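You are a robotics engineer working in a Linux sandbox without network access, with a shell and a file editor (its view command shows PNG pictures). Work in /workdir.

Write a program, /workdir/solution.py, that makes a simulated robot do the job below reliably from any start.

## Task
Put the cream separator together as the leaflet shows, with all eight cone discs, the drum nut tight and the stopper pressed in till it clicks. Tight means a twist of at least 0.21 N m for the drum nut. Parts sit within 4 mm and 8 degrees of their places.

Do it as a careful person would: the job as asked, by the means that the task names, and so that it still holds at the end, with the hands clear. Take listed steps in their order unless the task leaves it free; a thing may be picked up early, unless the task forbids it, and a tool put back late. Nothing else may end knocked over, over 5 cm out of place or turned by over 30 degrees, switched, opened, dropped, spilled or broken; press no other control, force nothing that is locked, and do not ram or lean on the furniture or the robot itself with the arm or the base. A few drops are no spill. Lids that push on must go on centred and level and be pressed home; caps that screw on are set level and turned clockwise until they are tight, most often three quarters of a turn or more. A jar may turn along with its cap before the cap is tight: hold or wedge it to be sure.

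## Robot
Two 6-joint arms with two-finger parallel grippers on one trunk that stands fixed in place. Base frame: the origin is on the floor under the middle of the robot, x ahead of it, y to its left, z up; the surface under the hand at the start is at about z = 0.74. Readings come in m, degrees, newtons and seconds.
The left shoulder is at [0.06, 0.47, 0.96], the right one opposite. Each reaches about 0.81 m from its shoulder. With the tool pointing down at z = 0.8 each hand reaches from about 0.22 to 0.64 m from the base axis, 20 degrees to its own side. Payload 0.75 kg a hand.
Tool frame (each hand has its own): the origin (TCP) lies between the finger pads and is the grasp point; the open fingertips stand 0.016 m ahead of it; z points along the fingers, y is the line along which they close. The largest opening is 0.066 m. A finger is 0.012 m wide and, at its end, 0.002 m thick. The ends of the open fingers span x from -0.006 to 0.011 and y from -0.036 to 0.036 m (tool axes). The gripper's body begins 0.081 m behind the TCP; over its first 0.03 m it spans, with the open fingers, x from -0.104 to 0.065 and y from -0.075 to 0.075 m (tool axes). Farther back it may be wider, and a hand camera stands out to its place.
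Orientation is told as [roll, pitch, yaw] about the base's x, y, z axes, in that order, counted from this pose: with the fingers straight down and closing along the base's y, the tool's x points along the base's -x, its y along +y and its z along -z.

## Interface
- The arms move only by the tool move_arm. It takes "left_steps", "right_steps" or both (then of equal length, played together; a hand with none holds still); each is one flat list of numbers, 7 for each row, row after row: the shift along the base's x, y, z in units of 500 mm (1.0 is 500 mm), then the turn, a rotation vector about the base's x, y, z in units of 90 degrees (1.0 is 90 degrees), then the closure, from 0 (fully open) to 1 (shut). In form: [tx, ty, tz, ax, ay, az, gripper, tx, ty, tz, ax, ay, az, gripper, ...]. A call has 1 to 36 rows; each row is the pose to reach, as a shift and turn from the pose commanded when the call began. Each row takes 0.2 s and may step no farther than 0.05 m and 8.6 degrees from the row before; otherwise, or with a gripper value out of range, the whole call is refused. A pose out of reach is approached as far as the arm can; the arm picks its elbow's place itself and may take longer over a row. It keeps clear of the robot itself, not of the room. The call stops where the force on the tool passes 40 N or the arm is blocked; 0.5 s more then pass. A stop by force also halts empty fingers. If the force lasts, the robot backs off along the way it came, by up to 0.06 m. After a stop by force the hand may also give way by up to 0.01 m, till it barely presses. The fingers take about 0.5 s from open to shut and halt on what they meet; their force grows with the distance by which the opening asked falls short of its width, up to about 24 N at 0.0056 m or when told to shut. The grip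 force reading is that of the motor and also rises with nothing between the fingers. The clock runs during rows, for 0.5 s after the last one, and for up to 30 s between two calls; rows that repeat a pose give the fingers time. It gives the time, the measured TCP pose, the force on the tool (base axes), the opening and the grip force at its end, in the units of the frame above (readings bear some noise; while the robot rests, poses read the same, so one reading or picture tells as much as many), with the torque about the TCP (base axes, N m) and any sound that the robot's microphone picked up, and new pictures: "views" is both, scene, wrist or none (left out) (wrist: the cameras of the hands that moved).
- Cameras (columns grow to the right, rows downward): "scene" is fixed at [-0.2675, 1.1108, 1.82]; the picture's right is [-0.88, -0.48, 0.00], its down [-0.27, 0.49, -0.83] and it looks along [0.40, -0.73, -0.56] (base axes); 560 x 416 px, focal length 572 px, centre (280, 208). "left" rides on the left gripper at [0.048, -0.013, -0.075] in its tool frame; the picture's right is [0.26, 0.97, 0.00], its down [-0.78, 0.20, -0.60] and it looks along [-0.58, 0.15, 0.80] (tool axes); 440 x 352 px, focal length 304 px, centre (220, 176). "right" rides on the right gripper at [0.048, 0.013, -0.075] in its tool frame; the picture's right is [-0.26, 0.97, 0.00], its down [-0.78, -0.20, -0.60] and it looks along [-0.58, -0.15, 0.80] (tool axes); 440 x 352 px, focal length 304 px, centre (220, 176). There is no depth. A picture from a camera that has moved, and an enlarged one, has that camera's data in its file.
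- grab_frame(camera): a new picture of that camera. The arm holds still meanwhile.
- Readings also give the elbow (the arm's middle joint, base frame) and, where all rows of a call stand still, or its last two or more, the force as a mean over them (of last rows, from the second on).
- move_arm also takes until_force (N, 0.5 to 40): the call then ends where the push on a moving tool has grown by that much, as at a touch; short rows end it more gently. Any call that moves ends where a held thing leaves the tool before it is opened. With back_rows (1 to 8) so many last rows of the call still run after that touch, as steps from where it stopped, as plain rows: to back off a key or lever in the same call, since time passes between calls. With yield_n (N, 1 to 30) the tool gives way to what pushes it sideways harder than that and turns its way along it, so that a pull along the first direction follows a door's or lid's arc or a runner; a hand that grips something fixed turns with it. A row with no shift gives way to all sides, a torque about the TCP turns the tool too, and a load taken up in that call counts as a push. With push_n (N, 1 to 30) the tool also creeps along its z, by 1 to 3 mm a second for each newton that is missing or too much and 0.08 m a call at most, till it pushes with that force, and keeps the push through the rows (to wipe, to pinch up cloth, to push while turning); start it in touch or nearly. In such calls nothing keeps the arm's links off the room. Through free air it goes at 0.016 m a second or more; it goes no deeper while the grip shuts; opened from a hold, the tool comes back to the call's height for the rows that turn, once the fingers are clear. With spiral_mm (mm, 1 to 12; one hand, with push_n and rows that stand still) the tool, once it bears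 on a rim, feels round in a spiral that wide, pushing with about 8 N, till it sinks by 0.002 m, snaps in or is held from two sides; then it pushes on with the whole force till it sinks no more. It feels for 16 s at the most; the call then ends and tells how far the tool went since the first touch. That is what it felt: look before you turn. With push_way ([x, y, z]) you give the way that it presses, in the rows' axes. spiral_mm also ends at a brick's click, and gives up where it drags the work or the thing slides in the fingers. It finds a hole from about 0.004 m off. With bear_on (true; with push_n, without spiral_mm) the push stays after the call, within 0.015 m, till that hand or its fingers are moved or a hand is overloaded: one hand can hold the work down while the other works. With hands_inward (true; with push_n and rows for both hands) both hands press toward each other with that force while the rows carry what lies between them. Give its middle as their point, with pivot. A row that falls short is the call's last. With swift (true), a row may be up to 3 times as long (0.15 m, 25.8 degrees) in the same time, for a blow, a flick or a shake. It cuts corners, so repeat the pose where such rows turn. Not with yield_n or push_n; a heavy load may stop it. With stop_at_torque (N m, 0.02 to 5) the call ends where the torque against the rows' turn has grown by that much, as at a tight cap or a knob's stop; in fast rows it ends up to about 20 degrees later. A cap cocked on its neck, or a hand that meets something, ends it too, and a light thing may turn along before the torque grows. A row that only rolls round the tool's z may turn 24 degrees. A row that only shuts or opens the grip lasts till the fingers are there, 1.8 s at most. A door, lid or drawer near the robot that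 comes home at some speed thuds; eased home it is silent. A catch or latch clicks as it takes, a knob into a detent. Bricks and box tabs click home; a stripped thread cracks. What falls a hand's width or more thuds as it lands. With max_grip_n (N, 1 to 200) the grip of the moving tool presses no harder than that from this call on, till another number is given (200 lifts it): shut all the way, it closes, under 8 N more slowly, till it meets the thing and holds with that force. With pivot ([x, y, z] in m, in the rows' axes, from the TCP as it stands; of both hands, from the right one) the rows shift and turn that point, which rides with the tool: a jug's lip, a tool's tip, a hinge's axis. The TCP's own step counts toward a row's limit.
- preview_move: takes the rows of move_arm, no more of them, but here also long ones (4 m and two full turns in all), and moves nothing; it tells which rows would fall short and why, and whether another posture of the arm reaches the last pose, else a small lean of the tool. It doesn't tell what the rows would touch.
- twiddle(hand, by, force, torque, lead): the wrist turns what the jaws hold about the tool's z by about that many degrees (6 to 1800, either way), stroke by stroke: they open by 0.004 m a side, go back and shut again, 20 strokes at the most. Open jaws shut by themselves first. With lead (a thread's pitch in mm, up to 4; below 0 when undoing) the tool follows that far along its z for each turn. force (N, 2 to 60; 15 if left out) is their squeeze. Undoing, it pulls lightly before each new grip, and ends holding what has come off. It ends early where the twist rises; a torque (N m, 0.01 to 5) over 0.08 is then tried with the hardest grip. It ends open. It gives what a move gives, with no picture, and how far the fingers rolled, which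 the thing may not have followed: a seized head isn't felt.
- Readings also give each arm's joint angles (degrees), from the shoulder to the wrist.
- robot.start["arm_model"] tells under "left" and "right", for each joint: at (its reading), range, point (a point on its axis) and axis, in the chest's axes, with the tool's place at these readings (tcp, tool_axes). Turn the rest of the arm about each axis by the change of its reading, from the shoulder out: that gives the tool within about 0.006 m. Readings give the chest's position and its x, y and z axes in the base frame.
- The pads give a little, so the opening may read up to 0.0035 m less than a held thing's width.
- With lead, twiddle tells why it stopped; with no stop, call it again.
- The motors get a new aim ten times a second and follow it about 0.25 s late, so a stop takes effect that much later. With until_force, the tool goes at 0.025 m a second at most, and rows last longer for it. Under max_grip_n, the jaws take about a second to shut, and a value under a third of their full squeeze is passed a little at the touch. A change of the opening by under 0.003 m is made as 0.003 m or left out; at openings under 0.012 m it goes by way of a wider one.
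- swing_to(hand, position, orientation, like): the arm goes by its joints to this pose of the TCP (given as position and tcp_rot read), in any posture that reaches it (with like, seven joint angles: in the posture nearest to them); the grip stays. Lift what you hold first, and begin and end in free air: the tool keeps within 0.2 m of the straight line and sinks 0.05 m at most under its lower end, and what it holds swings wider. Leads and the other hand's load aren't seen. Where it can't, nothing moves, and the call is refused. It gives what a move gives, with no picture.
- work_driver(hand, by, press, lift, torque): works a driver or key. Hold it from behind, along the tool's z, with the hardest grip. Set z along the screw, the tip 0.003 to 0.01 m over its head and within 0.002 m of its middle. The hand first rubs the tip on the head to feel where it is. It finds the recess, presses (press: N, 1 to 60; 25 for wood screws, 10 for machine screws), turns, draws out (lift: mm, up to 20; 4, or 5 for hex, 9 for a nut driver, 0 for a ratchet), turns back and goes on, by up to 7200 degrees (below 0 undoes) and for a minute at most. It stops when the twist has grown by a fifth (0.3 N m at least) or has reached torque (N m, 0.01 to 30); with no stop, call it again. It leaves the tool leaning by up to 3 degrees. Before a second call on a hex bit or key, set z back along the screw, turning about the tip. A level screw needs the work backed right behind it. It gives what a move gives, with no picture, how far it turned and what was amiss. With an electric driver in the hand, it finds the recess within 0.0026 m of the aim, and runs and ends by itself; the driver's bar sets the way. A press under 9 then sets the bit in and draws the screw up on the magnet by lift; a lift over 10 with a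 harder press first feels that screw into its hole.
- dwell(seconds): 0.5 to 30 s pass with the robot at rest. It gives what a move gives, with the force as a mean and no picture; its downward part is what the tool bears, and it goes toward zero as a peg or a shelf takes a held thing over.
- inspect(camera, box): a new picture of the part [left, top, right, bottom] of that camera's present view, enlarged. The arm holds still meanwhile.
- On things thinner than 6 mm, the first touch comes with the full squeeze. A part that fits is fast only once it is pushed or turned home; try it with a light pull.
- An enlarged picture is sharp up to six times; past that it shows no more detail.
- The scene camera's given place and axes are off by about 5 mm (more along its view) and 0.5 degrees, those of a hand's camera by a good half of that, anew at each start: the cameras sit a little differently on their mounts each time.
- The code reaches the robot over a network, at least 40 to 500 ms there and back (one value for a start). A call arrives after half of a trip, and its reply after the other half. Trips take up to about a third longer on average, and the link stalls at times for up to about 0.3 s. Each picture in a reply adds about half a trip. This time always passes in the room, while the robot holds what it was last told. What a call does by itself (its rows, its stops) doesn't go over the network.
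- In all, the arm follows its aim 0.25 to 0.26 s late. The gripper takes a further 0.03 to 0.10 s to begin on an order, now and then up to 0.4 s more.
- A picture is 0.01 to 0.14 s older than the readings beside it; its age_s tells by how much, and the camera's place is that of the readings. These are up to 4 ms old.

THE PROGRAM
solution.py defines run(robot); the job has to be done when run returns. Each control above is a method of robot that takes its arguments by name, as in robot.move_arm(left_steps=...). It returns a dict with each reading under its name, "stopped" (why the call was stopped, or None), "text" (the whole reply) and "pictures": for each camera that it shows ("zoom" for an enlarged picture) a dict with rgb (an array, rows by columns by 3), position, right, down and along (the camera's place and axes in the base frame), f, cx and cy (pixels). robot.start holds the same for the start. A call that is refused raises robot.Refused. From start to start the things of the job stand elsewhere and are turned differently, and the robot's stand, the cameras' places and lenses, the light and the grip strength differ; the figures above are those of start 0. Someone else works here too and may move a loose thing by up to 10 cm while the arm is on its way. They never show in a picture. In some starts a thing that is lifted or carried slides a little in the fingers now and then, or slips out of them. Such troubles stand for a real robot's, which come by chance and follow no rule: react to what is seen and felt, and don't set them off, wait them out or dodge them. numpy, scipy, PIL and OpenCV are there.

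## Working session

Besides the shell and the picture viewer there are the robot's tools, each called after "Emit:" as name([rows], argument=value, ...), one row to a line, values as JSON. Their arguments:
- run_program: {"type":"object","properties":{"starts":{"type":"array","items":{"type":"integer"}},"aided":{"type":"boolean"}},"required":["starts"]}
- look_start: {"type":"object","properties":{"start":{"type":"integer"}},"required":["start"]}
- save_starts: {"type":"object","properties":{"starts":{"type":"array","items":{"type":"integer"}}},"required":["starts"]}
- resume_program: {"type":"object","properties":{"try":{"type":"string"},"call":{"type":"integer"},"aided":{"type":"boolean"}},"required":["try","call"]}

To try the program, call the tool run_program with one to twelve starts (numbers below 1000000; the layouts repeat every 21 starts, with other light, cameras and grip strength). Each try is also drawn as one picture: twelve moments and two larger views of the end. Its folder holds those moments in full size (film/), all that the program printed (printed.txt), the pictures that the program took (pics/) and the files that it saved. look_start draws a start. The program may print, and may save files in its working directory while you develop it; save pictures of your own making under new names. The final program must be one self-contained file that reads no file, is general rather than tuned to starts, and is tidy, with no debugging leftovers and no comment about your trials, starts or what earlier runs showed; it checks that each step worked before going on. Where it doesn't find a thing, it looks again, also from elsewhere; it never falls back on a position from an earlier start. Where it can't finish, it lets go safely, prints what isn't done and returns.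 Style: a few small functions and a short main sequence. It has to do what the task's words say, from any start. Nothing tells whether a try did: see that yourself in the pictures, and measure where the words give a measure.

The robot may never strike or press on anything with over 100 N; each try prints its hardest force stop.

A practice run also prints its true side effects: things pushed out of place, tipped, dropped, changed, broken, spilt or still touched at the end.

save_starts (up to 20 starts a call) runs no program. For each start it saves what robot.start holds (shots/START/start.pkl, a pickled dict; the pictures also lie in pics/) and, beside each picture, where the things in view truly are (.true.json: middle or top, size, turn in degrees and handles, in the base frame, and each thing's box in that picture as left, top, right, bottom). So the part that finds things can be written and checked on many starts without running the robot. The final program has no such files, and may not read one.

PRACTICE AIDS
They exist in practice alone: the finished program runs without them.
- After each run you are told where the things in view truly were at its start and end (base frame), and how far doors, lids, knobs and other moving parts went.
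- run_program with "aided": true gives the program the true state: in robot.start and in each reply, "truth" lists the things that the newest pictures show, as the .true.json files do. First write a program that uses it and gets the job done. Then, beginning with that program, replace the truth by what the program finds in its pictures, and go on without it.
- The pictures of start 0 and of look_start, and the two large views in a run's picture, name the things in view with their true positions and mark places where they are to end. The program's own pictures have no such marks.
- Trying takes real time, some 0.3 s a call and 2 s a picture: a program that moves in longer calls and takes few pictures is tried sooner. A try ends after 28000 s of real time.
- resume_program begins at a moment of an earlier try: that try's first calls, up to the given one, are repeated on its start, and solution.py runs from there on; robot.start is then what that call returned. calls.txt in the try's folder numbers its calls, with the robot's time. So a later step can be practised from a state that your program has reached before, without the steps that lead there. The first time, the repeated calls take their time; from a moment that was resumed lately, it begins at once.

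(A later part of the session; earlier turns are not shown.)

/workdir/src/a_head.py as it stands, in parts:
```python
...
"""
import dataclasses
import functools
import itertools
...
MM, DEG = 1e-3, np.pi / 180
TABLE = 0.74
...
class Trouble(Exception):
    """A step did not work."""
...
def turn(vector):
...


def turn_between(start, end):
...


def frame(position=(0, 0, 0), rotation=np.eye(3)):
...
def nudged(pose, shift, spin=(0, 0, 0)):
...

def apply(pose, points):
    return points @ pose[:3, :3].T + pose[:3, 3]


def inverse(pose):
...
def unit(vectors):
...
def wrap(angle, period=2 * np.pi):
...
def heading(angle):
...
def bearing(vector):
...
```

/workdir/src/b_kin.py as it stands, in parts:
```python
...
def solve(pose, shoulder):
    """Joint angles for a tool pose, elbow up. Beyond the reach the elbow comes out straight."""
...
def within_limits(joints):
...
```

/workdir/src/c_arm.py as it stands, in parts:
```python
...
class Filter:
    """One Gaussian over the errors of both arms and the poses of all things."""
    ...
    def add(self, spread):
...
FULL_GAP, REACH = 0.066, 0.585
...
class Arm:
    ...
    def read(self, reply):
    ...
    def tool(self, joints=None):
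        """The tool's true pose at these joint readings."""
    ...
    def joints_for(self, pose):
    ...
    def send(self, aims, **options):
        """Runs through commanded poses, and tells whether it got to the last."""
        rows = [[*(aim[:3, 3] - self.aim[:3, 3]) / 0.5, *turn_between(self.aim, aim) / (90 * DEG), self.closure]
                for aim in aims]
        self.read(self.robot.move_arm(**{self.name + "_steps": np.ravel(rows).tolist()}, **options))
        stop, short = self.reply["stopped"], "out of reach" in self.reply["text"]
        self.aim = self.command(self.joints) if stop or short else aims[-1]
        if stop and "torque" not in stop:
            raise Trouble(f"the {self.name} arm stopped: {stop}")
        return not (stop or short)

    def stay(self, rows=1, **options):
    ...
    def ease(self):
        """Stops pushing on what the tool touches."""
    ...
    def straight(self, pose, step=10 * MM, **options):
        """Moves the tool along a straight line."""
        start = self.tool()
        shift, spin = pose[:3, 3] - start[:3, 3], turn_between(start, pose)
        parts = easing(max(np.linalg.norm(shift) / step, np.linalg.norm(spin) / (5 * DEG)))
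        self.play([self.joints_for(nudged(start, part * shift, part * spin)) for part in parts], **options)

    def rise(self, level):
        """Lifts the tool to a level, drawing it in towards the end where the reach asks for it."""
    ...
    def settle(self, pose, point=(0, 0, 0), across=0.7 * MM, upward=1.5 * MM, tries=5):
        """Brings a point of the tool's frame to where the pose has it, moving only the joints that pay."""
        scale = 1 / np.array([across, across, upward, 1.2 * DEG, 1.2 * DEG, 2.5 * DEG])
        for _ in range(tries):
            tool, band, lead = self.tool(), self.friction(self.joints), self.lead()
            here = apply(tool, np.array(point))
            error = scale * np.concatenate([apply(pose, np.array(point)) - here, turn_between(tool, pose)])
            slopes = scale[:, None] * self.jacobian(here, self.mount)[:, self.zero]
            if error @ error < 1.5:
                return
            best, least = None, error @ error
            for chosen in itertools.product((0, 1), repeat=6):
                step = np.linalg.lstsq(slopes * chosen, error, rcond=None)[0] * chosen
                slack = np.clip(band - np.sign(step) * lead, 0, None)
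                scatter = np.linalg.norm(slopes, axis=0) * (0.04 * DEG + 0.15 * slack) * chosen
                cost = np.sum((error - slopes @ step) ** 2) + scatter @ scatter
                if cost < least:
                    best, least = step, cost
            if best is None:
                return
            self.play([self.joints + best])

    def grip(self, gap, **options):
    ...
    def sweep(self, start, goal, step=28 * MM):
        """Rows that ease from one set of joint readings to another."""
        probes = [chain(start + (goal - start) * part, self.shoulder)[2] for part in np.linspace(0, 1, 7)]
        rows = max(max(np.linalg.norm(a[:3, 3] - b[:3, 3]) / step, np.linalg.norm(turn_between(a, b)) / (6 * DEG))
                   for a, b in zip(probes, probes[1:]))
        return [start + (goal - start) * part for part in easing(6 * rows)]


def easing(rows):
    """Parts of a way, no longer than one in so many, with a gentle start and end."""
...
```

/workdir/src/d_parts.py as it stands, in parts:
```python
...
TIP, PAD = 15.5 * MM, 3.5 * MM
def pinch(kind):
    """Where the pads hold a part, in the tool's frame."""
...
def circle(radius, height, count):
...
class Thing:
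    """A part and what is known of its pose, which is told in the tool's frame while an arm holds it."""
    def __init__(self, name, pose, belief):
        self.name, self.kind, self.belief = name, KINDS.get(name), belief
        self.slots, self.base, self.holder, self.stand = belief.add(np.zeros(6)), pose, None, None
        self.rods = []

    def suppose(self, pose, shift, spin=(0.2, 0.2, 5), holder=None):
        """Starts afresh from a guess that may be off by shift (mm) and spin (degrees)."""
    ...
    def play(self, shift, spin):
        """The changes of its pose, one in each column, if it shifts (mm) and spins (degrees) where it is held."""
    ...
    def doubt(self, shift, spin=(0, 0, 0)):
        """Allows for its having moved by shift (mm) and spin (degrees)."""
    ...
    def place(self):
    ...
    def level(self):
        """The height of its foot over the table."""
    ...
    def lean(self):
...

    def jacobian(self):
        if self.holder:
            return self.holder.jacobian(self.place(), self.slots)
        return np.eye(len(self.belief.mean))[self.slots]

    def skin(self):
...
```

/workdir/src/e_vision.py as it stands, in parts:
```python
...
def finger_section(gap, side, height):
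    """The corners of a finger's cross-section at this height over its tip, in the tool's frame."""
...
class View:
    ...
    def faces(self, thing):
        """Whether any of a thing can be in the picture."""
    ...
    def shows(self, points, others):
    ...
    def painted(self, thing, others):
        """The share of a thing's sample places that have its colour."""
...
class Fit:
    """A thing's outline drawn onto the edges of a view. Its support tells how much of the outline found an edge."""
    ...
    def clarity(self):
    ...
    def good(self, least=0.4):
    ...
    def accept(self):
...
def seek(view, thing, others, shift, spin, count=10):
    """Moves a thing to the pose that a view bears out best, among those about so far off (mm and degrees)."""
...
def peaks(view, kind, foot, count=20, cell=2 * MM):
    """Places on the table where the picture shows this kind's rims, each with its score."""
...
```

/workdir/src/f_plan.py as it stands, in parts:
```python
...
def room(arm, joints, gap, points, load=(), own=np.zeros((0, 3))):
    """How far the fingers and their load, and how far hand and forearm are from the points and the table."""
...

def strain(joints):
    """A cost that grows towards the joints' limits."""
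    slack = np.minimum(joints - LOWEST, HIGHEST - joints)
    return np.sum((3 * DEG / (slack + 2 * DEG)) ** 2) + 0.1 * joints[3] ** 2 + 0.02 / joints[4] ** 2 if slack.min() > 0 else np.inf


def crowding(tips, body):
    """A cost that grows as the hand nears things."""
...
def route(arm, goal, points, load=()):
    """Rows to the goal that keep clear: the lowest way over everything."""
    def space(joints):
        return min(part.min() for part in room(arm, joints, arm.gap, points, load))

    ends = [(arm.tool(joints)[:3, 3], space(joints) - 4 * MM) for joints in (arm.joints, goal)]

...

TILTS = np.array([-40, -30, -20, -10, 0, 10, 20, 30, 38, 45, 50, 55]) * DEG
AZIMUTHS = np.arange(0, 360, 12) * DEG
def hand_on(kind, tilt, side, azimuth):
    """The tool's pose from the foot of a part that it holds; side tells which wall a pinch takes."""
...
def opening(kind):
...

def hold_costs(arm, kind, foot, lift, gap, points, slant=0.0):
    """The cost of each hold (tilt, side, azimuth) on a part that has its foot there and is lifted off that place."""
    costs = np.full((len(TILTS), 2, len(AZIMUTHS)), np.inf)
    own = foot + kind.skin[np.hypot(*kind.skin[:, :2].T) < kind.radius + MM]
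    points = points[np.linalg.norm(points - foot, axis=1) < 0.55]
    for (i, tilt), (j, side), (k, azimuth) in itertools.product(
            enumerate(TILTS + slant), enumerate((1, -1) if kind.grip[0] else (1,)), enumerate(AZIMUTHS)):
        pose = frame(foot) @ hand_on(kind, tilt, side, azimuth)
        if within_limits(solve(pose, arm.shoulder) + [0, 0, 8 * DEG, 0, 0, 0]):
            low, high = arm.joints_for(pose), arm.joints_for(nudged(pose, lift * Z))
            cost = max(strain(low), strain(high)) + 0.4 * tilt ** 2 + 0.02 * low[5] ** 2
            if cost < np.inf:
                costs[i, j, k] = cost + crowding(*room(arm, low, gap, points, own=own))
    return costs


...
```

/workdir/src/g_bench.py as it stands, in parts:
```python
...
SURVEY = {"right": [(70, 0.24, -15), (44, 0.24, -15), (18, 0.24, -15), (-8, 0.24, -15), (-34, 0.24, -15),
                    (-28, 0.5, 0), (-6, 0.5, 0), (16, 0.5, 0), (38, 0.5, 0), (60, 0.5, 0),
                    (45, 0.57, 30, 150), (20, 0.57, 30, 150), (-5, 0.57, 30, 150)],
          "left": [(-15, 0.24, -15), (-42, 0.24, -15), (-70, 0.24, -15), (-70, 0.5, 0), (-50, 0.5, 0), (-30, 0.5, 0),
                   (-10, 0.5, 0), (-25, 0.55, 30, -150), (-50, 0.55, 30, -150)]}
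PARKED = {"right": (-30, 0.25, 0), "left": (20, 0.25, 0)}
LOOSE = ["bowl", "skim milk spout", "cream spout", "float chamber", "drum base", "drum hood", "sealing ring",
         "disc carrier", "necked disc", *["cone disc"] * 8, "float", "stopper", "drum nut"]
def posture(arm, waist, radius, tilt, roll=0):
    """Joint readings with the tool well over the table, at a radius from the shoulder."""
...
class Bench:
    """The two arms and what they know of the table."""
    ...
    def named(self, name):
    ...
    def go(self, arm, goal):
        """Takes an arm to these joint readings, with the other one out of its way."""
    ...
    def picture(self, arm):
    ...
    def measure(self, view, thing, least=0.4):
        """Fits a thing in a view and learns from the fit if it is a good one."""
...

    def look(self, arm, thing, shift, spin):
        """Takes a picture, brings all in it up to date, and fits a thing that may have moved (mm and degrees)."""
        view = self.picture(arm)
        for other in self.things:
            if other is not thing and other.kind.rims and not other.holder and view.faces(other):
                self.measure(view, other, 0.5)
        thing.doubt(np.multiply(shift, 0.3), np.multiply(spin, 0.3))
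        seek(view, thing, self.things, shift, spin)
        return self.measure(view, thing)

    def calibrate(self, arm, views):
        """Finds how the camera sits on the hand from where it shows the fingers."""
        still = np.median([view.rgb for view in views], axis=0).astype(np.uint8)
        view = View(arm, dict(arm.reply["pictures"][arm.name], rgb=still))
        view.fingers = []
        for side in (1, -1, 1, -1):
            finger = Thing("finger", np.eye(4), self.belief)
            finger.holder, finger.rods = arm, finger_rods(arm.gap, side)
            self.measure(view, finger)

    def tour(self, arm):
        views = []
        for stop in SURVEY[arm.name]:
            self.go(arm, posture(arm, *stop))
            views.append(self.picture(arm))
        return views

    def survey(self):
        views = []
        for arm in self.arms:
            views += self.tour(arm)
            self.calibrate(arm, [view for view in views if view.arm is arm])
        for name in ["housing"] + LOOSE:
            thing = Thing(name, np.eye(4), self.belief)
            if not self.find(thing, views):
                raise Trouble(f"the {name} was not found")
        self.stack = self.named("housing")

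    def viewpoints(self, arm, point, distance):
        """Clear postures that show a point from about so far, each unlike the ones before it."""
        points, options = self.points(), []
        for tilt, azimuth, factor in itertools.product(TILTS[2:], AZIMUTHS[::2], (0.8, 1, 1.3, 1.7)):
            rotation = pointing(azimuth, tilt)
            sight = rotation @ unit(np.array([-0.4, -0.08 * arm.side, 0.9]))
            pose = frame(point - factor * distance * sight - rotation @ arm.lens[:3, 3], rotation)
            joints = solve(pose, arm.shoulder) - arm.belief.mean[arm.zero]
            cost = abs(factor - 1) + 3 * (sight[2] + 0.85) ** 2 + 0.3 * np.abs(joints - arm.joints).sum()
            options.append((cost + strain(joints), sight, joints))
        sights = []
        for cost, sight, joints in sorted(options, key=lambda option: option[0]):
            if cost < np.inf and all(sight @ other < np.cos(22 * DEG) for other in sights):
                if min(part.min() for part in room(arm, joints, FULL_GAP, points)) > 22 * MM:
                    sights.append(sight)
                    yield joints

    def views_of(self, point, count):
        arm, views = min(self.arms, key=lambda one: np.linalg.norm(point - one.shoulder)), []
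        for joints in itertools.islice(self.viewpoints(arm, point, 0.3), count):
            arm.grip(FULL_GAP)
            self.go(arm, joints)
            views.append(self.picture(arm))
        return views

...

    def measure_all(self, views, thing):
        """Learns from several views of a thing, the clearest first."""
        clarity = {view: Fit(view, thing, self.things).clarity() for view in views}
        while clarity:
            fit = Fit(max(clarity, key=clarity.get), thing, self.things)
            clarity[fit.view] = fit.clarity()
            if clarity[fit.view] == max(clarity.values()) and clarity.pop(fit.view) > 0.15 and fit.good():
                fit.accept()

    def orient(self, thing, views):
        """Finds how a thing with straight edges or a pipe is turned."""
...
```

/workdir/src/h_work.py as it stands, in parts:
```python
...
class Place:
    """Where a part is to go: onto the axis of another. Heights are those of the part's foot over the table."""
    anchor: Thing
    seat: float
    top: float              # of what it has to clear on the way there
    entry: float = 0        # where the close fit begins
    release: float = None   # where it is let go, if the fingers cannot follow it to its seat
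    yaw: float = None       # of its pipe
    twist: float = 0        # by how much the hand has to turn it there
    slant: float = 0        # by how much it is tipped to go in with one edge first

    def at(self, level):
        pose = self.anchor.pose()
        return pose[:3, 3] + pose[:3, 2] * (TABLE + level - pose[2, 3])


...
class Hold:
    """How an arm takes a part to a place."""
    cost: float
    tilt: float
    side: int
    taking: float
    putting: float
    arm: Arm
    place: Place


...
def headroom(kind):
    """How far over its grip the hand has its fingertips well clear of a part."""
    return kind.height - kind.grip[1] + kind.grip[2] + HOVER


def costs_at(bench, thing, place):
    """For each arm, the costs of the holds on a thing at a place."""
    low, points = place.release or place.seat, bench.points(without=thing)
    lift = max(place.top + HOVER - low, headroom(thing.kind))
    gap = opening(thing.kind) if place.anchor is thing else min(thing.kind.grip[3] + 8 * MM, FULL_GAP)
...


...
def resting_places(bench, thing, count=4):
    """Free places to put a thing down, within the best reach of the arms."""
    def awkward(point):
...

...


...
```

```bash
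cd /workdir && cp -r src /tmp/src_bak1 && grep -B8 -A12 "TROUBLE the cone disc is not" runs/*/log.txt | grep "truth\|TROUBLE\|plan" | cut -c1-200; python3 - <<'E'
def sub(p,*pairs):
    s=open(p).read()
    for a,b in zip(pairs[::2],pairs[1::2]):
        assert s.count(a)==1,(p,a,s.count(a));s=s.replace(a,b)
    open(p,'w').write(s)
open('/workdir/dev/sub.py','w').write('''def sub(p,*pairs):
    p='/workdir/src/'+p if '/' not in p else p
    s=open(p).read()
    for a,b in zip(pairs[::2],pairs[1::2]):
        assert s.count(a)==1,(p,a,s.count(a));s=s.replace(a,b)
    open(p,'w').write(s)
''')
sub('src/a_head.py','import dataclasses\n','import copy\nimport dataclasses\n',
'''def apply(pose, points):''','''def between(start, end, part):
    return nudged(start, part * (end[:3, 3] - start[:3, 3]), part * turn_between(start, end))


def strides(start, end, length, angle):
    """How many steps of at most this length and angle lie between two poses."""
    return max(np.linalg.norm(end[:3, 3] - start[:3, 3]) / length, np.linalg.norm(turn_between(start, end)) / angle)


def apply(pose, points):''')
sub('src/c_arm.py',
'''        rows = [[*(aim[:3, 3] - self.aim[:3, 3]) / 0.5, *turn_between(self.aim, aim) / (90 * DEG), self.closure]
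                for aim in aims]
''','''        aims = [between(start, end, part) for start, end in zip([self.aim, *aims], aims)
                for part in np.linspace(0, 1, int(strides(start, end, 46 * MM, 8 * DEG)) + 2)[1:]]
        if len(aims) > 36:
            return self.send(aims[:24], **options) and self.send(aims[24:], **options)
        rows = [[*(aim[:3, 3] - self.aim[:3, 3]) / 0.5, *turn_between(self.aim, aim) / (90 * DEG), self.closure]
                for aim in aims]
''',
'''        shift, spin = pose[:3, 3] - start[:3, 3], turn_between(start, pose)
        parts = easing(max(np.linalg.norm(shift) / step, np.linalg.norm(spin) / (5 * DEG)))
        self.play([self.joints_for(nudged(start, part * shift, part * spin)) for part in parts], **options)
''','''        parts = easing(strides(start, pose, step, 5 * DEG))
        self.play([self.joints_for(between(start, pose, part)) for part in parts], **options)
''',
'''        rows = max(max(np.linalg.norm(a[:3, 3] - b[:3, 3]) / step, np.linalg.norm(turn_between(a, b)) / (6 * DEG))
                   for a, b in zip(probes, probes[1:]))
''','''        rows = max(strides(a, b, step, 6 * DEG) for a, b in zip(probes, probes[1:]))
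''',
'''            self.play([self.joints + best])''','''            self.play([self.joints + best * min(1, 6 * DEG / np.abs(best).max())])''')
sub('src/d_parts.py',
'''    def jacobian(self):
        if self.holder:''','''    def highest(self):
        """The level of the highest point of its foot."""
        return self.level() + self.kind.profile[0, 0] * np.sin(self.lean())

    def stance(self):
        """Its pose, but for its turn about its own axis."""
        return frame(self.place(), turn(self.lean() * unit(np.cross(Z, self.pose()[:3, 2]))))

    def jacobian(self):
        if self.holder:''',
'''        self.rods = []

    def suppose''','''        self.rods, self.missed = [], False

    def suppose''')
sub('src/f_plan.py',
'TILTS = np.array([-40, -30,','TILTS = np.array([-55, -48, -40, -30,')
s=open('src/f_plan.py').read();a=s.index('def hold_costs')
open('src/f_plan.py','w').write(s[:a]+'''def hold_costs(arm, kind, stance, lift, gap, points, slant=0.0):
    """The cost of each hold (tilt, side, azimuth) on a part that stands like that and is lifted off its place."""
    costs = np.full((len(TILTS), 2, len(AZIMUTHS)), np.inf)
    own = apply(stance, kind.skin[np.hypot(*kind.skin[:, :2].T) < kind.radius + MM])
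    points = points[np.linalg.norm(points - stance[:3, 3], axis=1) < 0.55]
    for (i, tilt), (j, side), (k, azimuth) in itertools.product(
            enumerate(TILTS + slant), enumerate((1, -1) if kind.grip[0] else (1,)), enumerate(AZIMUTHS)):
        pose = stance @ hand_on(kind, tilt, side, azimuth)
        if within_limits(solve(pose, arm.shoulder) + [0, 0, 8 * DEG, 0, 0, 0]):
            low, high = arm.joints_for(pose), arm.joints_for(nudged(pose, lift * Z))
            tip_unseen = kind.height > 5 * kind.radius and tilt > 15 * DEG
            cost = max(strain(low), strain(high)) + 0.4 * tilt ** 2 + 0.02 * low[5] ** 2 + tip_unseen
            if cost < np.inf:
                costs[i, j, k] = cost + crowding(*room(arm, low, gap, points, own=own))
    return costs


def best_hold(taking, putting, turned=None, pipe=None):
    """The least cost of taking and putting, with its tilt, side and both azimuths.

    The hand keeps away from a pipe that points that way, and turns by as much as the part is to be turned.
    """
    if pipe is not None:
        taking = np.where(np.abs(wrap(AZIMUTHS + np.array([[90], [-90]]) * DEG - pipe)) < 30 * DEG, np.inf, taking)
    total = taking[..., :, None] + putting[..., None, :]
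    if turned is not None:
        total = np.where(np.abs(wrap(AZIMUTHS - AZIMUTHS[:, None] - turned)) > AZIMUTHS[1] * 0.51, np.inf, total)
    i, j, take, put = np.unravel_index(total.argmin(), total.shape)
    return total.min(), TILTS[i], (1, -1)[j], AZIMUTHS[take], AZIMUTHS[put]
''')
E
```

```text
runs/019_start0/log.txt-[491]      truth [0.339, 0.004, 0.774] [0.75, 0.799] yaw 8.0 tilt 36 est [0.3364, 0.0025, 0.7668]
runs/019_start0/log.txt-[491]  plan cone disc [0.336, 0.003, 0.758] right cost 1.4 tilt 0 side 1 az 96 48 to drum base [ 0.5 -0.2  0.8] 0.6s
runs/019_start0/log.txt-[496]      truth [0.339, 0.004, 0.774] [0.75, 0.799] yaw 8.0 tilt 36 est [0.3398, 0.0065, 0.7651]
runs/019_start0/log.txt:[496] TROUBLE the cone disc is not where it was
```

```bash
cd /workdir && python3 - <<'E'
exec(open('dev/sub.py').read())
s=open('src/g_bench.py').read()
a=s.index('    def look(self');b=s.index('    def calibrate')
s=s[:a]+'''    def look(self, arm, thing, shift, spin):
        """Takes a picture, brings all in it up to date, and tells whether a thing is there.

        It may have moved by shift (mm) and spin (degrees), and is sought further off before it is given up.
        """
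        view = self.picture(arm)
        for other in self.things:
            if other is not thing and other.kind.rims and not other.holder and view.faces(other):
                fit = self.measure(view, other, 0.5)
                other.missed = fit.support < 0.12 if fit.size > 250 else other.missed
        thing.doubt(np.multiply(shift, 0.3), np.multiply(spin, 0.3))
        base, results = thing.base, []
        for factor in (1, 3.5):
            seek(view, thing, self.things, np.multiply(shift, factor), np.multiply(spin, factor))
            results.append((Fit(view, thing, self.things), thing.base))
            if results[-1][0].good(0.5):
                break
            thing.base = base
        fit, found = results[-1] if results[-1][0].clarity() > 1.2 * results[0][0].clarity() else results[0]
        thing.base, thing.missed = found if fit.good(0.3) else base, False
        if fit.good(0.3):
            fit.accept()
        return fit.good(0.3)

'''+s[b:]
a=s.index('    def survey(self');b=s.index('    def viewpoints')
s=s[:a]+'''    def survey(self):
        """Finds all parts; for one that is not in the pictures it goes round again, a little to the side."""
        views = []
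        for arm in self.arms:
            views += self.tour(arm)
            self.calibrate(arm, [view for view in views if view.arm is arm])
        for name in ["housing"] + LOOSE:
            thing = Thing(name, np.eye(4), self.belief)
            if not self.find(thing, views, [thing.kind.rest]):
                views += [view for arm in self.arms for view in self.tour(arm, 10)]
                if not self.find(thing, views, [thing.kind.rest]):
                    raise Trouble(f"the {name} was not found")
        self.stack = self.named("housing")

'''+s[b:]
a=s.index('    def views_of(self');b=s.index('    def measure_all')
s=s[:a]+'''    def nearest_arm(self, point):
        return min(self.arms, key=lambda arm: np.linalg.norm(point - arm.shoulder))

    def inspect(self, thing, shift=(2.5, 2.5, 4), spin=(6, 6, 3)):
        """Looks at a thing from nearby, and tells whether it is about where it should be."""
        arm = self.nearest_arm(thing.place())
        for joints in itertools.islice(self.viewpoints(arm, thing.place() + 0.7 * thing.kind.height * Z, 0.2), 3):
            self.go(arm, joints)
            if self.look(arm, thing, shift, spin):
                return True
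        return False

    def search(self, thing):
        """Looks for a thing that is not where it was: round about first, then all over the table."""
        point, views = np.append(thing.place()[:2], TABLE), []
        near = self.nearest_arm(point)
        for joints in itertools.islice(self.viewpoints(near, point, 0.3), 4):
            self.go(near, joints)
            views.append(self.picture(near))
        for arm, aside in ((None, 0), *itertools.product(self.arms, (0, 10))):
            views += self.tour(arm, aside) if arm else []
            if self.find(thing, views, {thing.kind.rest, 0, BOARD}) and self.inspect(thing, (3, 3, 3), (3, 3, 3)):
                return
        raise Trouble(f"the {thing.name} was not found")

    def guesses(self, thing, views, level, count=8):
        """Distinct free places where the views may show a thing, the likeliest first."""
        found, chosen, kind = [], [], thing.kind
        taken = [(other.place()[:2], other.kind.radius) for other in self.things if other.kind.paint]
        for view in views:
            for score, place in peaks(view, kind, TABLE + level):
                thing.base = frame(place)
                if (all(np.hypot(*(place[:2] - at)) > radius + kind.radius - 10 * MM for at, radius in taken)
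                        and view.shows(place + circle(*kind.profile[kind.rims[0]], 12), self.things).any()):
                    found.append((score * (0.3 + view.painted(thing, ())), place, view))
        for _, place, view in sorted(found, key=lambda guess: -guess[0]):
            if len(chosen) < count and all(np.linalg.norm(place - other) > 15 * MM for other, _ in chosen):
                chosen.append((place, view))
        return chosen

    def stand_under(self, thing):
        """The stand that a thing is on, by its level: a known one or a new one."""
        if not thing.kind.stand or abs(thing.level() - thing.kind.rest) > 4 * MM:
            return None
        stand = Thing(thing.kind.stand, frame([*thing.place()[:2], TABLE]), Filter())
        return next((other for other in self.named(stand.name) if np.linalg.norm(other.place() - stand.place()) < 0.02), stand)

    def likeness(self, thing, place, view, views):
        """How well all views bear out that a thing stands at the place where one of them seems to show it."""
        thing.suppose(frame(place), (4, 4, 0.5))
        others = [*self.things, self.stand_under(thing)]
        fits = [Fit(other, thing, others) for other in views if other.faces(thing)]
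        support = sum(fit.support * fit.size for fit in fits) / (sum(fit.size for fit in fits) + 30)
        return support * (0.5 + 0.5 * view.painted(thing, self.things))

    def find(self, thing, views, levels):
        """Searches the views for a thing at these levels and, if it is there, adds it to what is known."""
        self.things = [other for other in self.things if other is not thing]
        thing.suppose(np.eye(4), (0, 0, 0))
        thing.rods = []
        rated = [(self.likeness(thing, *guess, views), *guess)
                 for level in levels for guess in self.guesses(thing, views, level)]
        likeness, place, first = max(rated, key=lambda guess: guess[0], default=(0, None, None))
        if likeness < 0.3:
            return False
        thing.suppose(frame(place), (20, 20, 0.5))
        thing.stand = self.stand_under(thing)
        new = [thing] + [thing.stand] * (thing.stand not in [None, *self.things])
        self.things += new
        views = [view for view in views if view.faces(thing) and view is not first]
        self.measure(first, thing)
        self.measure_all(views, thing)
        for stand in new[1:]:
            stand.belief, stand.slots = self.belief, self.belief.add(np.zeros(6))
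            stand.suppose(frame([*thing.place()[:2], TABLE]), (1.5, 1.5, 0.5))
        for part in new:
            if part.kind.rods:
                self.orient(part, [first, *views])
        return True

'''+s[b:]
open('src/g_bench.py','w').write(s)
sub('g_bench.py','''    def tour(self, arm):
        views = []
        for stop in SURVEY[arm.name]:
            self.go(arm, posture(arm, *stop))
''','''    def tour(self, arm, aside=0):
        views, points = [], self.points()
        for waist, *rest in SURVEY[arm.name]:
            joints = posture(arm, waist - aside * arm.side, *rest)
            if clearance(arm, joints, FULL_GAP, points) < 22 * MM:
                continue
            self.go(arm, joints)
''',
'''                if min(part.min() for part in room(arm, joints, FULL_GAP, points)) > 22 * MM:''','''                if clearance(arm, joints, FULL_GAP, points) > 22 * MM:''',
'''PARKED = {''','''BOARD = 12 * MM
PARKED = {''')
sub('f_plan.py','''def strain(joints):''','''def clearance(arm, joints, gap, points, load=()):
    return min(part.min() for part in room(arm, joints, gap, points, load))


def strain(joints):''',
'''    def space(joints):
        return min(part.min() for part in room(arm, joints, arm.gap, points, load))

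    ends''','''    space = functools.partial(clearance, arm, gap=arm.gap, points=points, load=load)
    ends''')
E
cat > src/h_plan.py <<'E'


# ---------------------------------------------------------------- planning a move

@dataclass
class Place:
    """Where a part is to go: onto the axis of another. Heights are those of the part's foot over the table."""
    anchor: Thing
    seat: float
    top: float = 0          # of what it has to clear on the way there
    entry: float = 0        # where the close fit begins
    release: float = 0      # where it is let go, if the fingers do not follow it to its seat
    yaw: float = None       # of its pipe
    twist: float = 0        # by how much the hand has to turn it there
    slant: float = 0        # by how much it is tipped to go in with one edge first
    fasten: object = None   # what makes it fast

    def at(self, level):
        pose = self.anchor.pose()
        return pose[:3, 3] + pose[:3, 2] * (TABLE + level - pose[2, 3])

    def aside(self, thing):
        return np.linalg.norm(thing.place() - self.at(thing.level()))

    def has(self, thing):
        """Whether a thing is at this place, if not yet in it."""
        return self.aside(thing) < 15 * MM and self.seat - 5 * MM < thing.level() < max(self.top, self.seat) + 15 * MM

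    def seats(self, thing):
        turned = 0 if self.yaw is None else abs(wrap(thing.yaw() - self.yaw))
        return self.aside(thing) < 3.5 * MM and abs(thing.highest() - self.seat) < 4.5 * MM and turned < 5 * DEG


@dataclass
class Hold:
    """How an arm takes a part to a place."""
    cost: float
    tilt: float
    side: int
    taking: float
    putting: float
    arm: Arm
    place: Place


HOVER, EASY, HARD = 22 * MM, 5, 7


def headroom(kind):
    """How far over its grip the hand has its fingertips well clear of a part."""
    return kind.height - kind.grip[1] + kind.grip[2] + HOVER


def mark(point):
    return Thing("mark", frame([*point[:2], TABLE]), Filter())


def place_on(stand, kind):
    return Place(stand, kind.rest, stand.kind.height, stand.kind.height - 16 * MM if stand.name == "peg" else stand.kind.height)


def taking_costs(bench, thing, stance=None):
    """For each arm, the costs of the holds on a thing where it is."""
    stance, points = thing.stance() if stance is None else stance, bench.points(without=thing)
    return {arm: hold_costs(arm, thing.kind, stance, headroom(thing.kind), opening(thing.kind), points)
            for arm in bench.arms}


def putting_costs(bench, thing, place):
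    """For each arm, the costs of the holds on a thing at a place."""
    kind, low, points = thing.kind, place.release or place.seat, bench.points(without=thing)
    lift, gap = max(place.top + HOVER - low, headroom(kind)), min(kind.grip[3] + 8 * MM, FULL_GAP)
    costs = {arm: hold_costs(arm, kind, frame(place.at(low)), lift, gap, points, place.slant) for arm in bench.arms}
    return {arm: np.max([np.roll(cost, shift, axis=2) for shift in range(round(place.twist / AZIMUTHS[1]) + 1)], axis=0)
            for arm, cost in costs.items()}


def cheapest(holds):
    return min(holds, key=lambda hold: hold.cost, default=Hold(np.inf, *[None] * 6))


def either_arm(taking, putting, place, pipe=None, turned=None):
    turned = turned if pipe is None else place.yaw - pipe
    return cheapest(Hold(*best_hold(taking[arm], putting[arm], turned, pipe), arm, place) for arm in taking)


def resting_places(bench, thing, count=4):
    """Free places to put a thing down, within the best reach of the arms."""
    def awkward(point):
        reach = [np.hypot(*(point - arm.shoulder)[:2]) for arm in bench.arms]
        return max(reach) if thing.place()[1] > bench.stack[0].place()[1] else abs(reach[0] - 0.42)

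    if thing.kind.stand:
        taken = [other.stand for other in bench.things if other is not thing]
        stands = [stand for stand in bench.named(thing.kind.stand) if stand not in taken]
        return [place_on(stand, thing.kind) for stand in sorted(stands, key=lambda stand: awkward(stand.place()))[:count]]
    points, spots = bench.points(without=thing)[::3, :2], []
    width = np.hypot(*thing.kind.skin[:, :2].T).max()
    grid = [np.array([x, y, TABLE]) for x in np.arange(0.28, 0.57, 0.02) for y in np.arange(-0.75, 0.35, 0.02)]
    free = [(np.linalg.norm(points - spot[:2], axis=1).min() - width, spot) for spot in grid]
    for _, spot in sorted(((awkward(spot) - 2 * min(gap, 0.09), spot) for gap, spot in free if gap > 0.04),
                          key=lambda option: option[0]):
        if len(spots) < count and all(np.linalg.norm(spot - other) > 0.05 for other in spots):
            spots.append(spot)
    return [Place(mark(spot), 0) for spot in spots]


def relay(bench, later, thing, place):
    """The best hold for putting a thing down where it can be taken on to its place when the bench is as it is later."""
    pipe, holds = None if place.yaw is None else thing.yaw(), []
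    taking, putting = taking_costs(bench, thing), putting_costs(later, thing, place)
    for stop in resting_places(bench, thing):
        resting, retaking = putting_costs(bench, thing, stop), taking_costs(later, thing, frame(stop.at(stop.seat)))
        for stop.yaw in [None] if pipe is None else AZIMUTHS:
            holds.append(either_arm(taking, resting, dataclasses.replace(stop), pipe))
            holds[-1].cost += 3 + either_arm(retaking, putting, place, stop.yaw).cost
    return cheapest(holds)


def plan(bench, thing, place):
    """The best hold for taking a thing to its place or, if there is no easy one, to a place on the way there."""
    pipe, turned = None if place.yaw is None else thing.yaw(), 0 if place.has(thing) else None
    direct = either_arm(taking_costs(bench, thing), putting_costs(bench, thing, place), place, pipe, turned)
    return direct if direct.cost < EASY else cheapest([direct, relay(bench, bench, thing, place)])


def plan_push(bench, later, thing, rod):
    """The best hold on the stopper for pushing a thing to where it can be taken later, and that push."""
    def free(start, way, radius):
        return all(np.linalg.norm(points - (start + part * way)[:2], axis=1).min() > radius + 6 * MM
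                   for part in (0.25, 0.5, 0.75, 1))

    radius, level = next(low for low, high in zip(thing.kind.profile, thing.kind.profile[1:])
                         if low[0] == high[0] and high[1] - low[1] > 10 * MM)
    points, centre, options = bench.points(without=thing)[:, :2], thing.place(), []
    taking = taking_costs(bench, rod)
    for direction in map(heading, AZIMUTHS[::2]):
        start = centre - (radius + 13 * MM) * direction
        for length in np.array([35, 60, 90, 120]) * MM:
            goal, way = centre + length * direction, (min(length, 60 * MM) + 7 * MM) * direction
            if goal[0] > max(centre[0], 0.68) or not free(start, way, 6 * MM) or not free(centre, goal - centre, thing.kind.radius):
                break
            onward = min(costs.min() for costs in taking_costs(later, thing, frame(goal)).values())
            if onward < HARD:
                places = [Place(mark(point), level + 4 * MM, thing.kind.height) for point in (start, start + way)]
                first, last = (putting_costs(bench, rod, place) for place in places)
                hold = either_arm(taking, {arm: np.maximum(first[arm], last[arm]) for arm in first}, places[0])
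                hold.cost += onward + 50 * length
                options.append((hold, way))
    return min(options, key=lambda option: option[0].cost, default=(cheapest([]), None))
E
git -C /workdir status >/dev/null 2>&1; mv src/h_work.py /tmp/h_work_old.py
cat > src/i_work.py <<'E'


# ---------------------------------------------------------------- handling

STAGE = 12 * MM
PECKS = [0 * X] * 2 + [radius * MM * heading(2.4 * i) for i, radius in enumerate(np.linspace(1, 3, 10))]


def take(bench, thing, hold):
    """Grips a thing."""
    def grasp(height=0.0):
        pose = thing.stance() @ hand_on(kind, hold.tilt, hold.side, hold.taking)
        tips = apply(pose, np.vstack([finger_section(kind.grip[3], side, 0) for side in (1, -1)]))
        return nudged(pose, (height + max(TABLE - tips[:, 2].min(), 0)) * Z)

    def check(shift):
        if not bench.look(arm, thing, shift, (0.5, 0.5, 3)):
            raise Trouble(f"the {thing.name} is not where it was")

    arm, kind = hold.arm, thing.kind
    arm.grip(FULL_GAP)
    bench.go(arm, arm.joints_for(grasp(headroom(kind))))
    check((4, 4, 0.5))
    arm.closure = 1 - opening(kind) / FULL_GAP
    for height in (headroom(kind) - HOVER + 5 * MM, 0):
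        arm.straight(grasp(height), step=8 * MM)
        arm.settle(grasp(height), (PAD, 0, TIP), 1 * MM, 2 * MM)
    check((2, 2, 0.5))
    arm.settle(grasp(), (PAD, 0, TIP), 1 * MM, 0.8 * MM)
    arm.grip(0)
    if abs(arm.gap - kind.grip[3] + 1.2 * MM) > min(3 * MM, 0.45 * kind.grip[3]):
        raise Trouble(f"the fingers missed the {thing.name}")
    centred = grasp() @ nudged(np.eye(4), (inverse(grasp()) @ arm.tool())[:3, 3] * [1, 0, 1])
    thing.suppose(inverse(frame(centred[:3, 3], arm.tool()[:3, :3])) @ thing.pose(), (0.7, 0.5, 0.7), (1, 1, 1), arm)


def measure_held(bench, thing):
    if thing.holder.gap < 0.4 * thing.kind.grip[3]:
        raise Trouble(f"the {thing.name} has slipped out")
    bench.look(thing.holder, thing, (1.5, 0.6, 2.5), (2.5, 4, 6 if thing.kind.grip[0] else 2))


def tool_for(thing, hold, level, offset=0 * X):
    """The tool's pose that has the held thing upright over its place, with the foot at this level."""
    local = thing.local()
    rotation = hand_on(thing.kind, hold.tilt, hold.side, hold.putting)[:3, :3]
    rotation = turn(np.cross(rotation @ local[:3, 2], Z)) @ rotation
    if hold.place.yaw is not None:
        rotation = turn((hold.place.yaw - bearing(rotation @ local[:3, 0])) * Z) @ rotation
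    rotation = turn(hold.place.slant * heading(hold.putting - np.pi / 2)) @ rotation
    return frame(hold.place.at(level) + offset - rotation @ local[:3, 3], rotation)


def twist(thing, hold, angle, level, **options):
    """Turns the held thing clockwise about its axis, aiming its foot at a level."""
    path, rows = [], max(round(abs(angle) / (5 * DEG)), 1)
    for _ in range(rows):
        hold.putting -= angle / rows
        path.append(hold.arm.joints_for(tool_for(thing, hold, level)))
    hold.arm.play(path, touching=True, **options)


def descend(thing, hold, goal, offset=0 * X, press=0.0):
    """Lets a held thing down to a level in short stages, or till it catches."""
    arm = hold.arm
    while thing.level() > goal + 2 * MM:
        arm.settle(tool_for(thing, hold, thing.level(), offset), thing.local()[:3, 3], upward=3 * MM, tries=2)
        level = thing.level()
        aim = max(level - STAGE, goal - press)
        arm.straight(tool_for(thing, hold, aim, offset), step=4 * MM)
        if level - thing.level() < 0.3 * (level - aim):
            return


def bring(bench, thing, hold):
    """Lifts a gripped thing and carries it to just over where its close fit begins."""
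    arm, place = hold.arm, hold.place
    if place.has(thing):
        arm.straight(tool_for(thing, hold, thing.highest() + 1 * MM + thing.kind.radius * place.slant), step=3 * MM)
        return
    around = [other.level() + other.kind.height for other in bench.things
              if other is not thing and np.linalg.norm((other.place() - thing.place())[:2]) < 0.03]
    arm.rise(arm.tool()[2, 3] + max([thing.level(), *around]) - thing.level() + HOVER)
    thing.stand = None
    measure_held(bench, thing)
    bench.go(arm, arm.joints_for(tool_for(thing, hold, place.top + HOVER)))
    measure_held(bench, thing)
    arm.straight(tool_for(thing, hold, place.top + 4 * MM + 0.5 * thing.kind.radius * place.slant), step=6 * MM)
    descend(thing, hold, max(place.entry, place.seat) + 3 * MM)


def lower(bench, thing, hold):
    """Lets a held thing down into its place. Where it catches, it is lifted a little and tried again just beside."""
    arm, place = hold.arm, hold.place
    goal = place.release or place.seat
    for offset in PECKS:
        measure_held(bench, thing)
        arm.settle(tool_for(thing, hold, thing.level(), offset), thing.local()[:3, 3], 0.5 * MM, 2.5 * MM, tries=6)
        descend(thing, hold, goal, offset, (1 if place.release else 4) * MM)
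        if place.twist and not place.fasten:
            find_key(thing, hold)
        arm.ease()
        measure_held(bench, thing)
        if thing.highest() < goal + 4.5 * MM:
            return
        arm.straight(tool_for(thing, hold, thing.highest() + 4 * MM, offset), step=4 * MM)
    raise Trouble(f"the {thing.name} does not go into its place")


def nest(bench, thing, hold):
    """Dips the ring's low edge into the drum base and draws it up against the wall, which centres it."""
    arm, place, uphill = hold.arm, hold.place, heading(hold.putting)
    measure_held(bench, thing)
    for shift, level in ((3, thing.level()), (3, place.release), (-4.5, place.release)):
        arm.straight(tool_for(thing, hold, level, shift * MM * uphill), step=3 * MM)
        arm.settle(tool_for(thing, hold, level, shift * MM * uphill), pinch(thing.kind), 0.7 * MM, 1 * MM, tries=3)


def find_key(thing, hold):
    """Turns the drum base on the square spindle till it drops."""
    start, seat = hold.putting, hold.place.seat
    while thing.level() > seat + 4 * MM and start - hold.putting < hold.place.twist:
        twist(thing, hold, 16 * DEG, seat)
    if thing.level() > seat + 4 * MM:
        twist(thing, hold, hold.putting - start, hold.place.top + 4 * MM)
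    elif hold.putting != start:
        twist(thing, hold, -8 * DEG, seat - 5 * MM)


def tighten(bench, thing, hold):
    """Screws the nut down stroke by stroke till it is down on the hood and the twist has risen twice."""
    arm, place, start, stops = hold.arm, hold.place, hold.putting, 0
    for _ in range(40):
        twist(thing, hold, place.twist, max(thing.level() - 3 * MM, place.seat - 2 * MM), stop_at_torque=0.27)
        level = thing.level()
        stops += bool(arm.reply["stopped"]) and level < place.seat + 2 * MM
        if stops == 2:
            return
        hold.putting += wrap(bearing(arm.tool()[:3, 1]) - np.pi / 2 - hold.putting)
        arm.straight(tool_for(thing, hold, level + 0.5 * MM), touching=True)
        arm.grip(arm.gap + 11 * MM)
        twist(thing, hold, hold.putting - start, level)
        arm.settle(tool_for(thing, hold, level), thing.local()[:3, 3], upward=0.8 * MM)
        arm.grip(0)
        bench.look(arm, thing, (1, 0.5, 2), (1, 1, 1))
    raise Trouble("the drum nut does not get tight")


def press(bench, thing, hold):
    """Pushes the stopper down, harder each time, till it clicks."""
    arm = hold.arm
    for force in (10, 16, 22, 30):
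        arm.stay(8, push_n=force, push_way=[0, 0, -1])
        if "click" in arm.reply["text"]:
            return
    raise Trouble("the stopper does not click")


def let_go(arm, thing, level):
    """Opens the fingers a little and lifts them to a level before they open fully."""
    arm.ease()
    if arm.closure == 1:
        arm.grip(min(arm.gap + 10 * MM, FULL_GAP))
    thing.suppose(thing.pose(), (0.5, 0.5, 0.5), (0.3, 0.3, 2))
    arm.rise(TABLE + level + 35 * MM)
    arm.grip(FULL_GAP)


def put(bench, thing, hold):
    """Carries a gripped thing to its place, sets it in and lets go."""
    place = hold.place
    bring(bench, thing, hold)
    (nest if place.slant else lower)(bench, thing, hold)
    if place.fasten:
        place.fasten(bench, thing, hold)
    let_go(hold.arm, thing, max(place.top, place.seat + thing.kind.height))
    thing.suppose(frame(place.at(place.seat), turn(thing.yaw() * Z)), (0.5, 0.5, 0.5), (0.3, 0.3, 2))
    thing.stand = place.anchor if place.anchor.name == thing.kind.stand else None


def way_back(thing, hold):
    """The hold that returns a thing to where it is now."""
    place = place_on(thing.stand, thing.kind) if thing.stand else Place(mark(thing.place()), thing.level(), thing.level())
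    return dataclasses.replace(hold, place=place, putting=hold.taking)


def move(bench, thing, hold, work=None):
    """Takes a thing to the hold's place, or works with it and puts it back, and tells whether that went as planned.

    Either way the hands are empty afterwards, and the thing has been seen where it then is.
    """
    arm, back, done = hold.arm, way_back(thing, hold), False
    try:
        take(bench, thing, hold)
        if work:
            bring(bench, thing, hold)
            work()
        put(bench, thing, back if work else hold)
        done = True
    except Trouble as trouble:
        print(trouble)
        if thing.holder and arm.gap > 0.4 * thing.kind.grip[3] and not hold.place.has(thing):
            with contextlib.suppress(Trouble):
                put(bench, thing, back)
        let_go(arm, thing, max(arm.tool()[2, 3] - TABLE + 20 * MM, thing.level() + thing.kind.height))
        if thing.level() > hold.place.seat and hold.place.aside(thing) < 30 * MM:
            thing.suppose(frame(hold.place.at(hold.place.seat), turn(thing.yaw() * Z)), (1, 1, 1), (1, 1, 3))
    if not bench.inspect(thing):
        bench.search(thing)
    return done


def push(bench, later, thing):
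    """Pushes a thing that no hand can get at along the table, with the stopper as a rod."""
    def stroke():
        arm, level = hold.arm, hold.place.seat
        arm.settle(tool_for(rod, hold, level), rod.local()[:3, 3], upward=1 * MM)
        arm.straight(tool_for(rod, hold, level, way), step=3 * MM)
        thing.suppose(nudged(thing.pose(), way - 7 * MM * unit(way)), (3, 3, 0.5))
        arm.straight(tool_for(rod, hold, level, way - 6 * MM * unit(way)), step=3 * MM)
        arm.straight(tool_for(rod, hold, hold.place.top + HOVER, way - 6 * MM * unit(way)))

    rod = bench.named("stopper")[0]
    hold, way = plan_push(bench, later, thing, rod)
    if hold.cost == np.inf or rod is thing:
        return False
    move(bench, rod, hold, stroke)
    if not bench.inspect(thing, (6, 6, 0.5), (0.3, 0.3, 10)):
        bench.search(thing)
    return True
E
cat > src/j_job.py <<'E'


# ---------------------------------------------------------------- the job

@dataclass
class Step:
    """A step of the leaflet, in mm over the table and degrees from the crank's side; the fields are those of a place."""
    name: str
    onto: str
    entry: float
    seat: float
    release: float = 0
    yaw: float = None
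    twist: float = 0
    slant: float = 0
    fasten: object = None

    def part(self, bench):
        return min(bench.named(self.name), key=lambda part: np.linalg.norm(part.place() - bench.right.shoulder))

    def place(self, bench):
        anchor = next(part for part in bench.stack if part.name == self.onto)
        top = max(part.level() + part.kind.height for part in bench.stack)
        yaw = None if self.yaw is None else bench.stack[0].yaw() + self.yaw * DEG
        return Place(anchor, self.seat * MM, top, self.entry * MM, self.release * MM, yaw, self.twist * DEG,
                     self.slant * DEG, self.fasten)


DRUM = [Step("drum base", "housing", 122, 110.3, twist=108),
        Step("sealing ring", "drum base", 143, 118, 133.5, slant=20),
        Step("disc carrier", "drum base", 192, 118),
        *[Step("cone disc", "drum base", 163, 122 + 4 * i, max(138, 128 + 4 * i)) for i in range(8)],
        Step("necked disc", "drum base", 163, 154),
        Step("drum hood", "drum base", 135, 122),
        Step("drum nut", "drum base", 206, 197.5, 201, twist=72, fasten=tighten)]
COVERS = [Step("skim milk spout", "housing", 125, 114, yaw=125),
          Step("cream spout", "skim milk spout", 194, 186, yaw=-125),
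          Step("float chamber", "cream spout", 219, 211.7),
          Step("float", "float chamber", 236, 224, 232),
          Step("bowl", "float chamber", 253, 245.5),
          Step("stopper", "bowl", 276, 255, 268, fasten=press)]


def foreseen(bench, steps):
    """The bench as it will be after these steps."""
    later = copy.copy(bench)
    for step in steps:
        part, place = step.part(later), step.place(later)
        seated = Thing(step.name, frame(place.at(place.seat), turn((place.yaw or 0) * Z)), Filter())
        later.things, later.stack = [seated, *(thing for thing in later.things if thing is not part)], [*later.stack, seated]
    return later


def make_way(bench, steps):
    """Moves those parts to better places that would be hard to get at once the stack has grown."""
    for index, step in enumerate(steps):
        thing = step.part(bench)
        for _ in range(0 if thing.kind.stand else 4):
            later = foreseen(bench, steps[:index])
            if min(costs.min() for costs in taking_costs(later, thing).values()) < HARD:
                break
            hold = relay(bench, later, thing, step.place(later))
            if hold.cost < 2 * HARD:
                move(bench, thing, hold)
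            elif not push(bench, later, thing):
                break


def assemble(bench, step):
    """Puts a part in its place, and goes on till it is seen to sit there."""
    for thing in [thing for thing in bench.things if thing.missed and thing not in bench.stack]:
        if not bench.inspect(thing):
            bench.search(thing)
    thing, place, fast = step.part(bench), step.place(bench), not step.fasten
    for _ in range(8):
        hold = plan(bench, thing, place)
        if hold.cost < np.inf:
            fast |= move(bench, thing, hold) and hold.place is place
        elif place.has(thing) or not push(bench, bench, thing):
            break
        if place.seats(thing) and fast:
            bench.stack.append(thing)
            return
    raise Trouble(f"the {thing.name} is not in its place")


def run(robot):
    bench = Bench(robot)
    try:
        bench.survey()
        for steps in (DRUM, COVERS):
            make_way(bench, steps)
            for step in steps:
                assemble(bench, step)
    except (Trouble, robot.Refused) as trouble:
        print("Not finished:", trouble)
    bench.park()
E
sed -i 's/^import copy$/import contextlib\nimport copy/' src/a_head.py
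```

```text
(no output)
```

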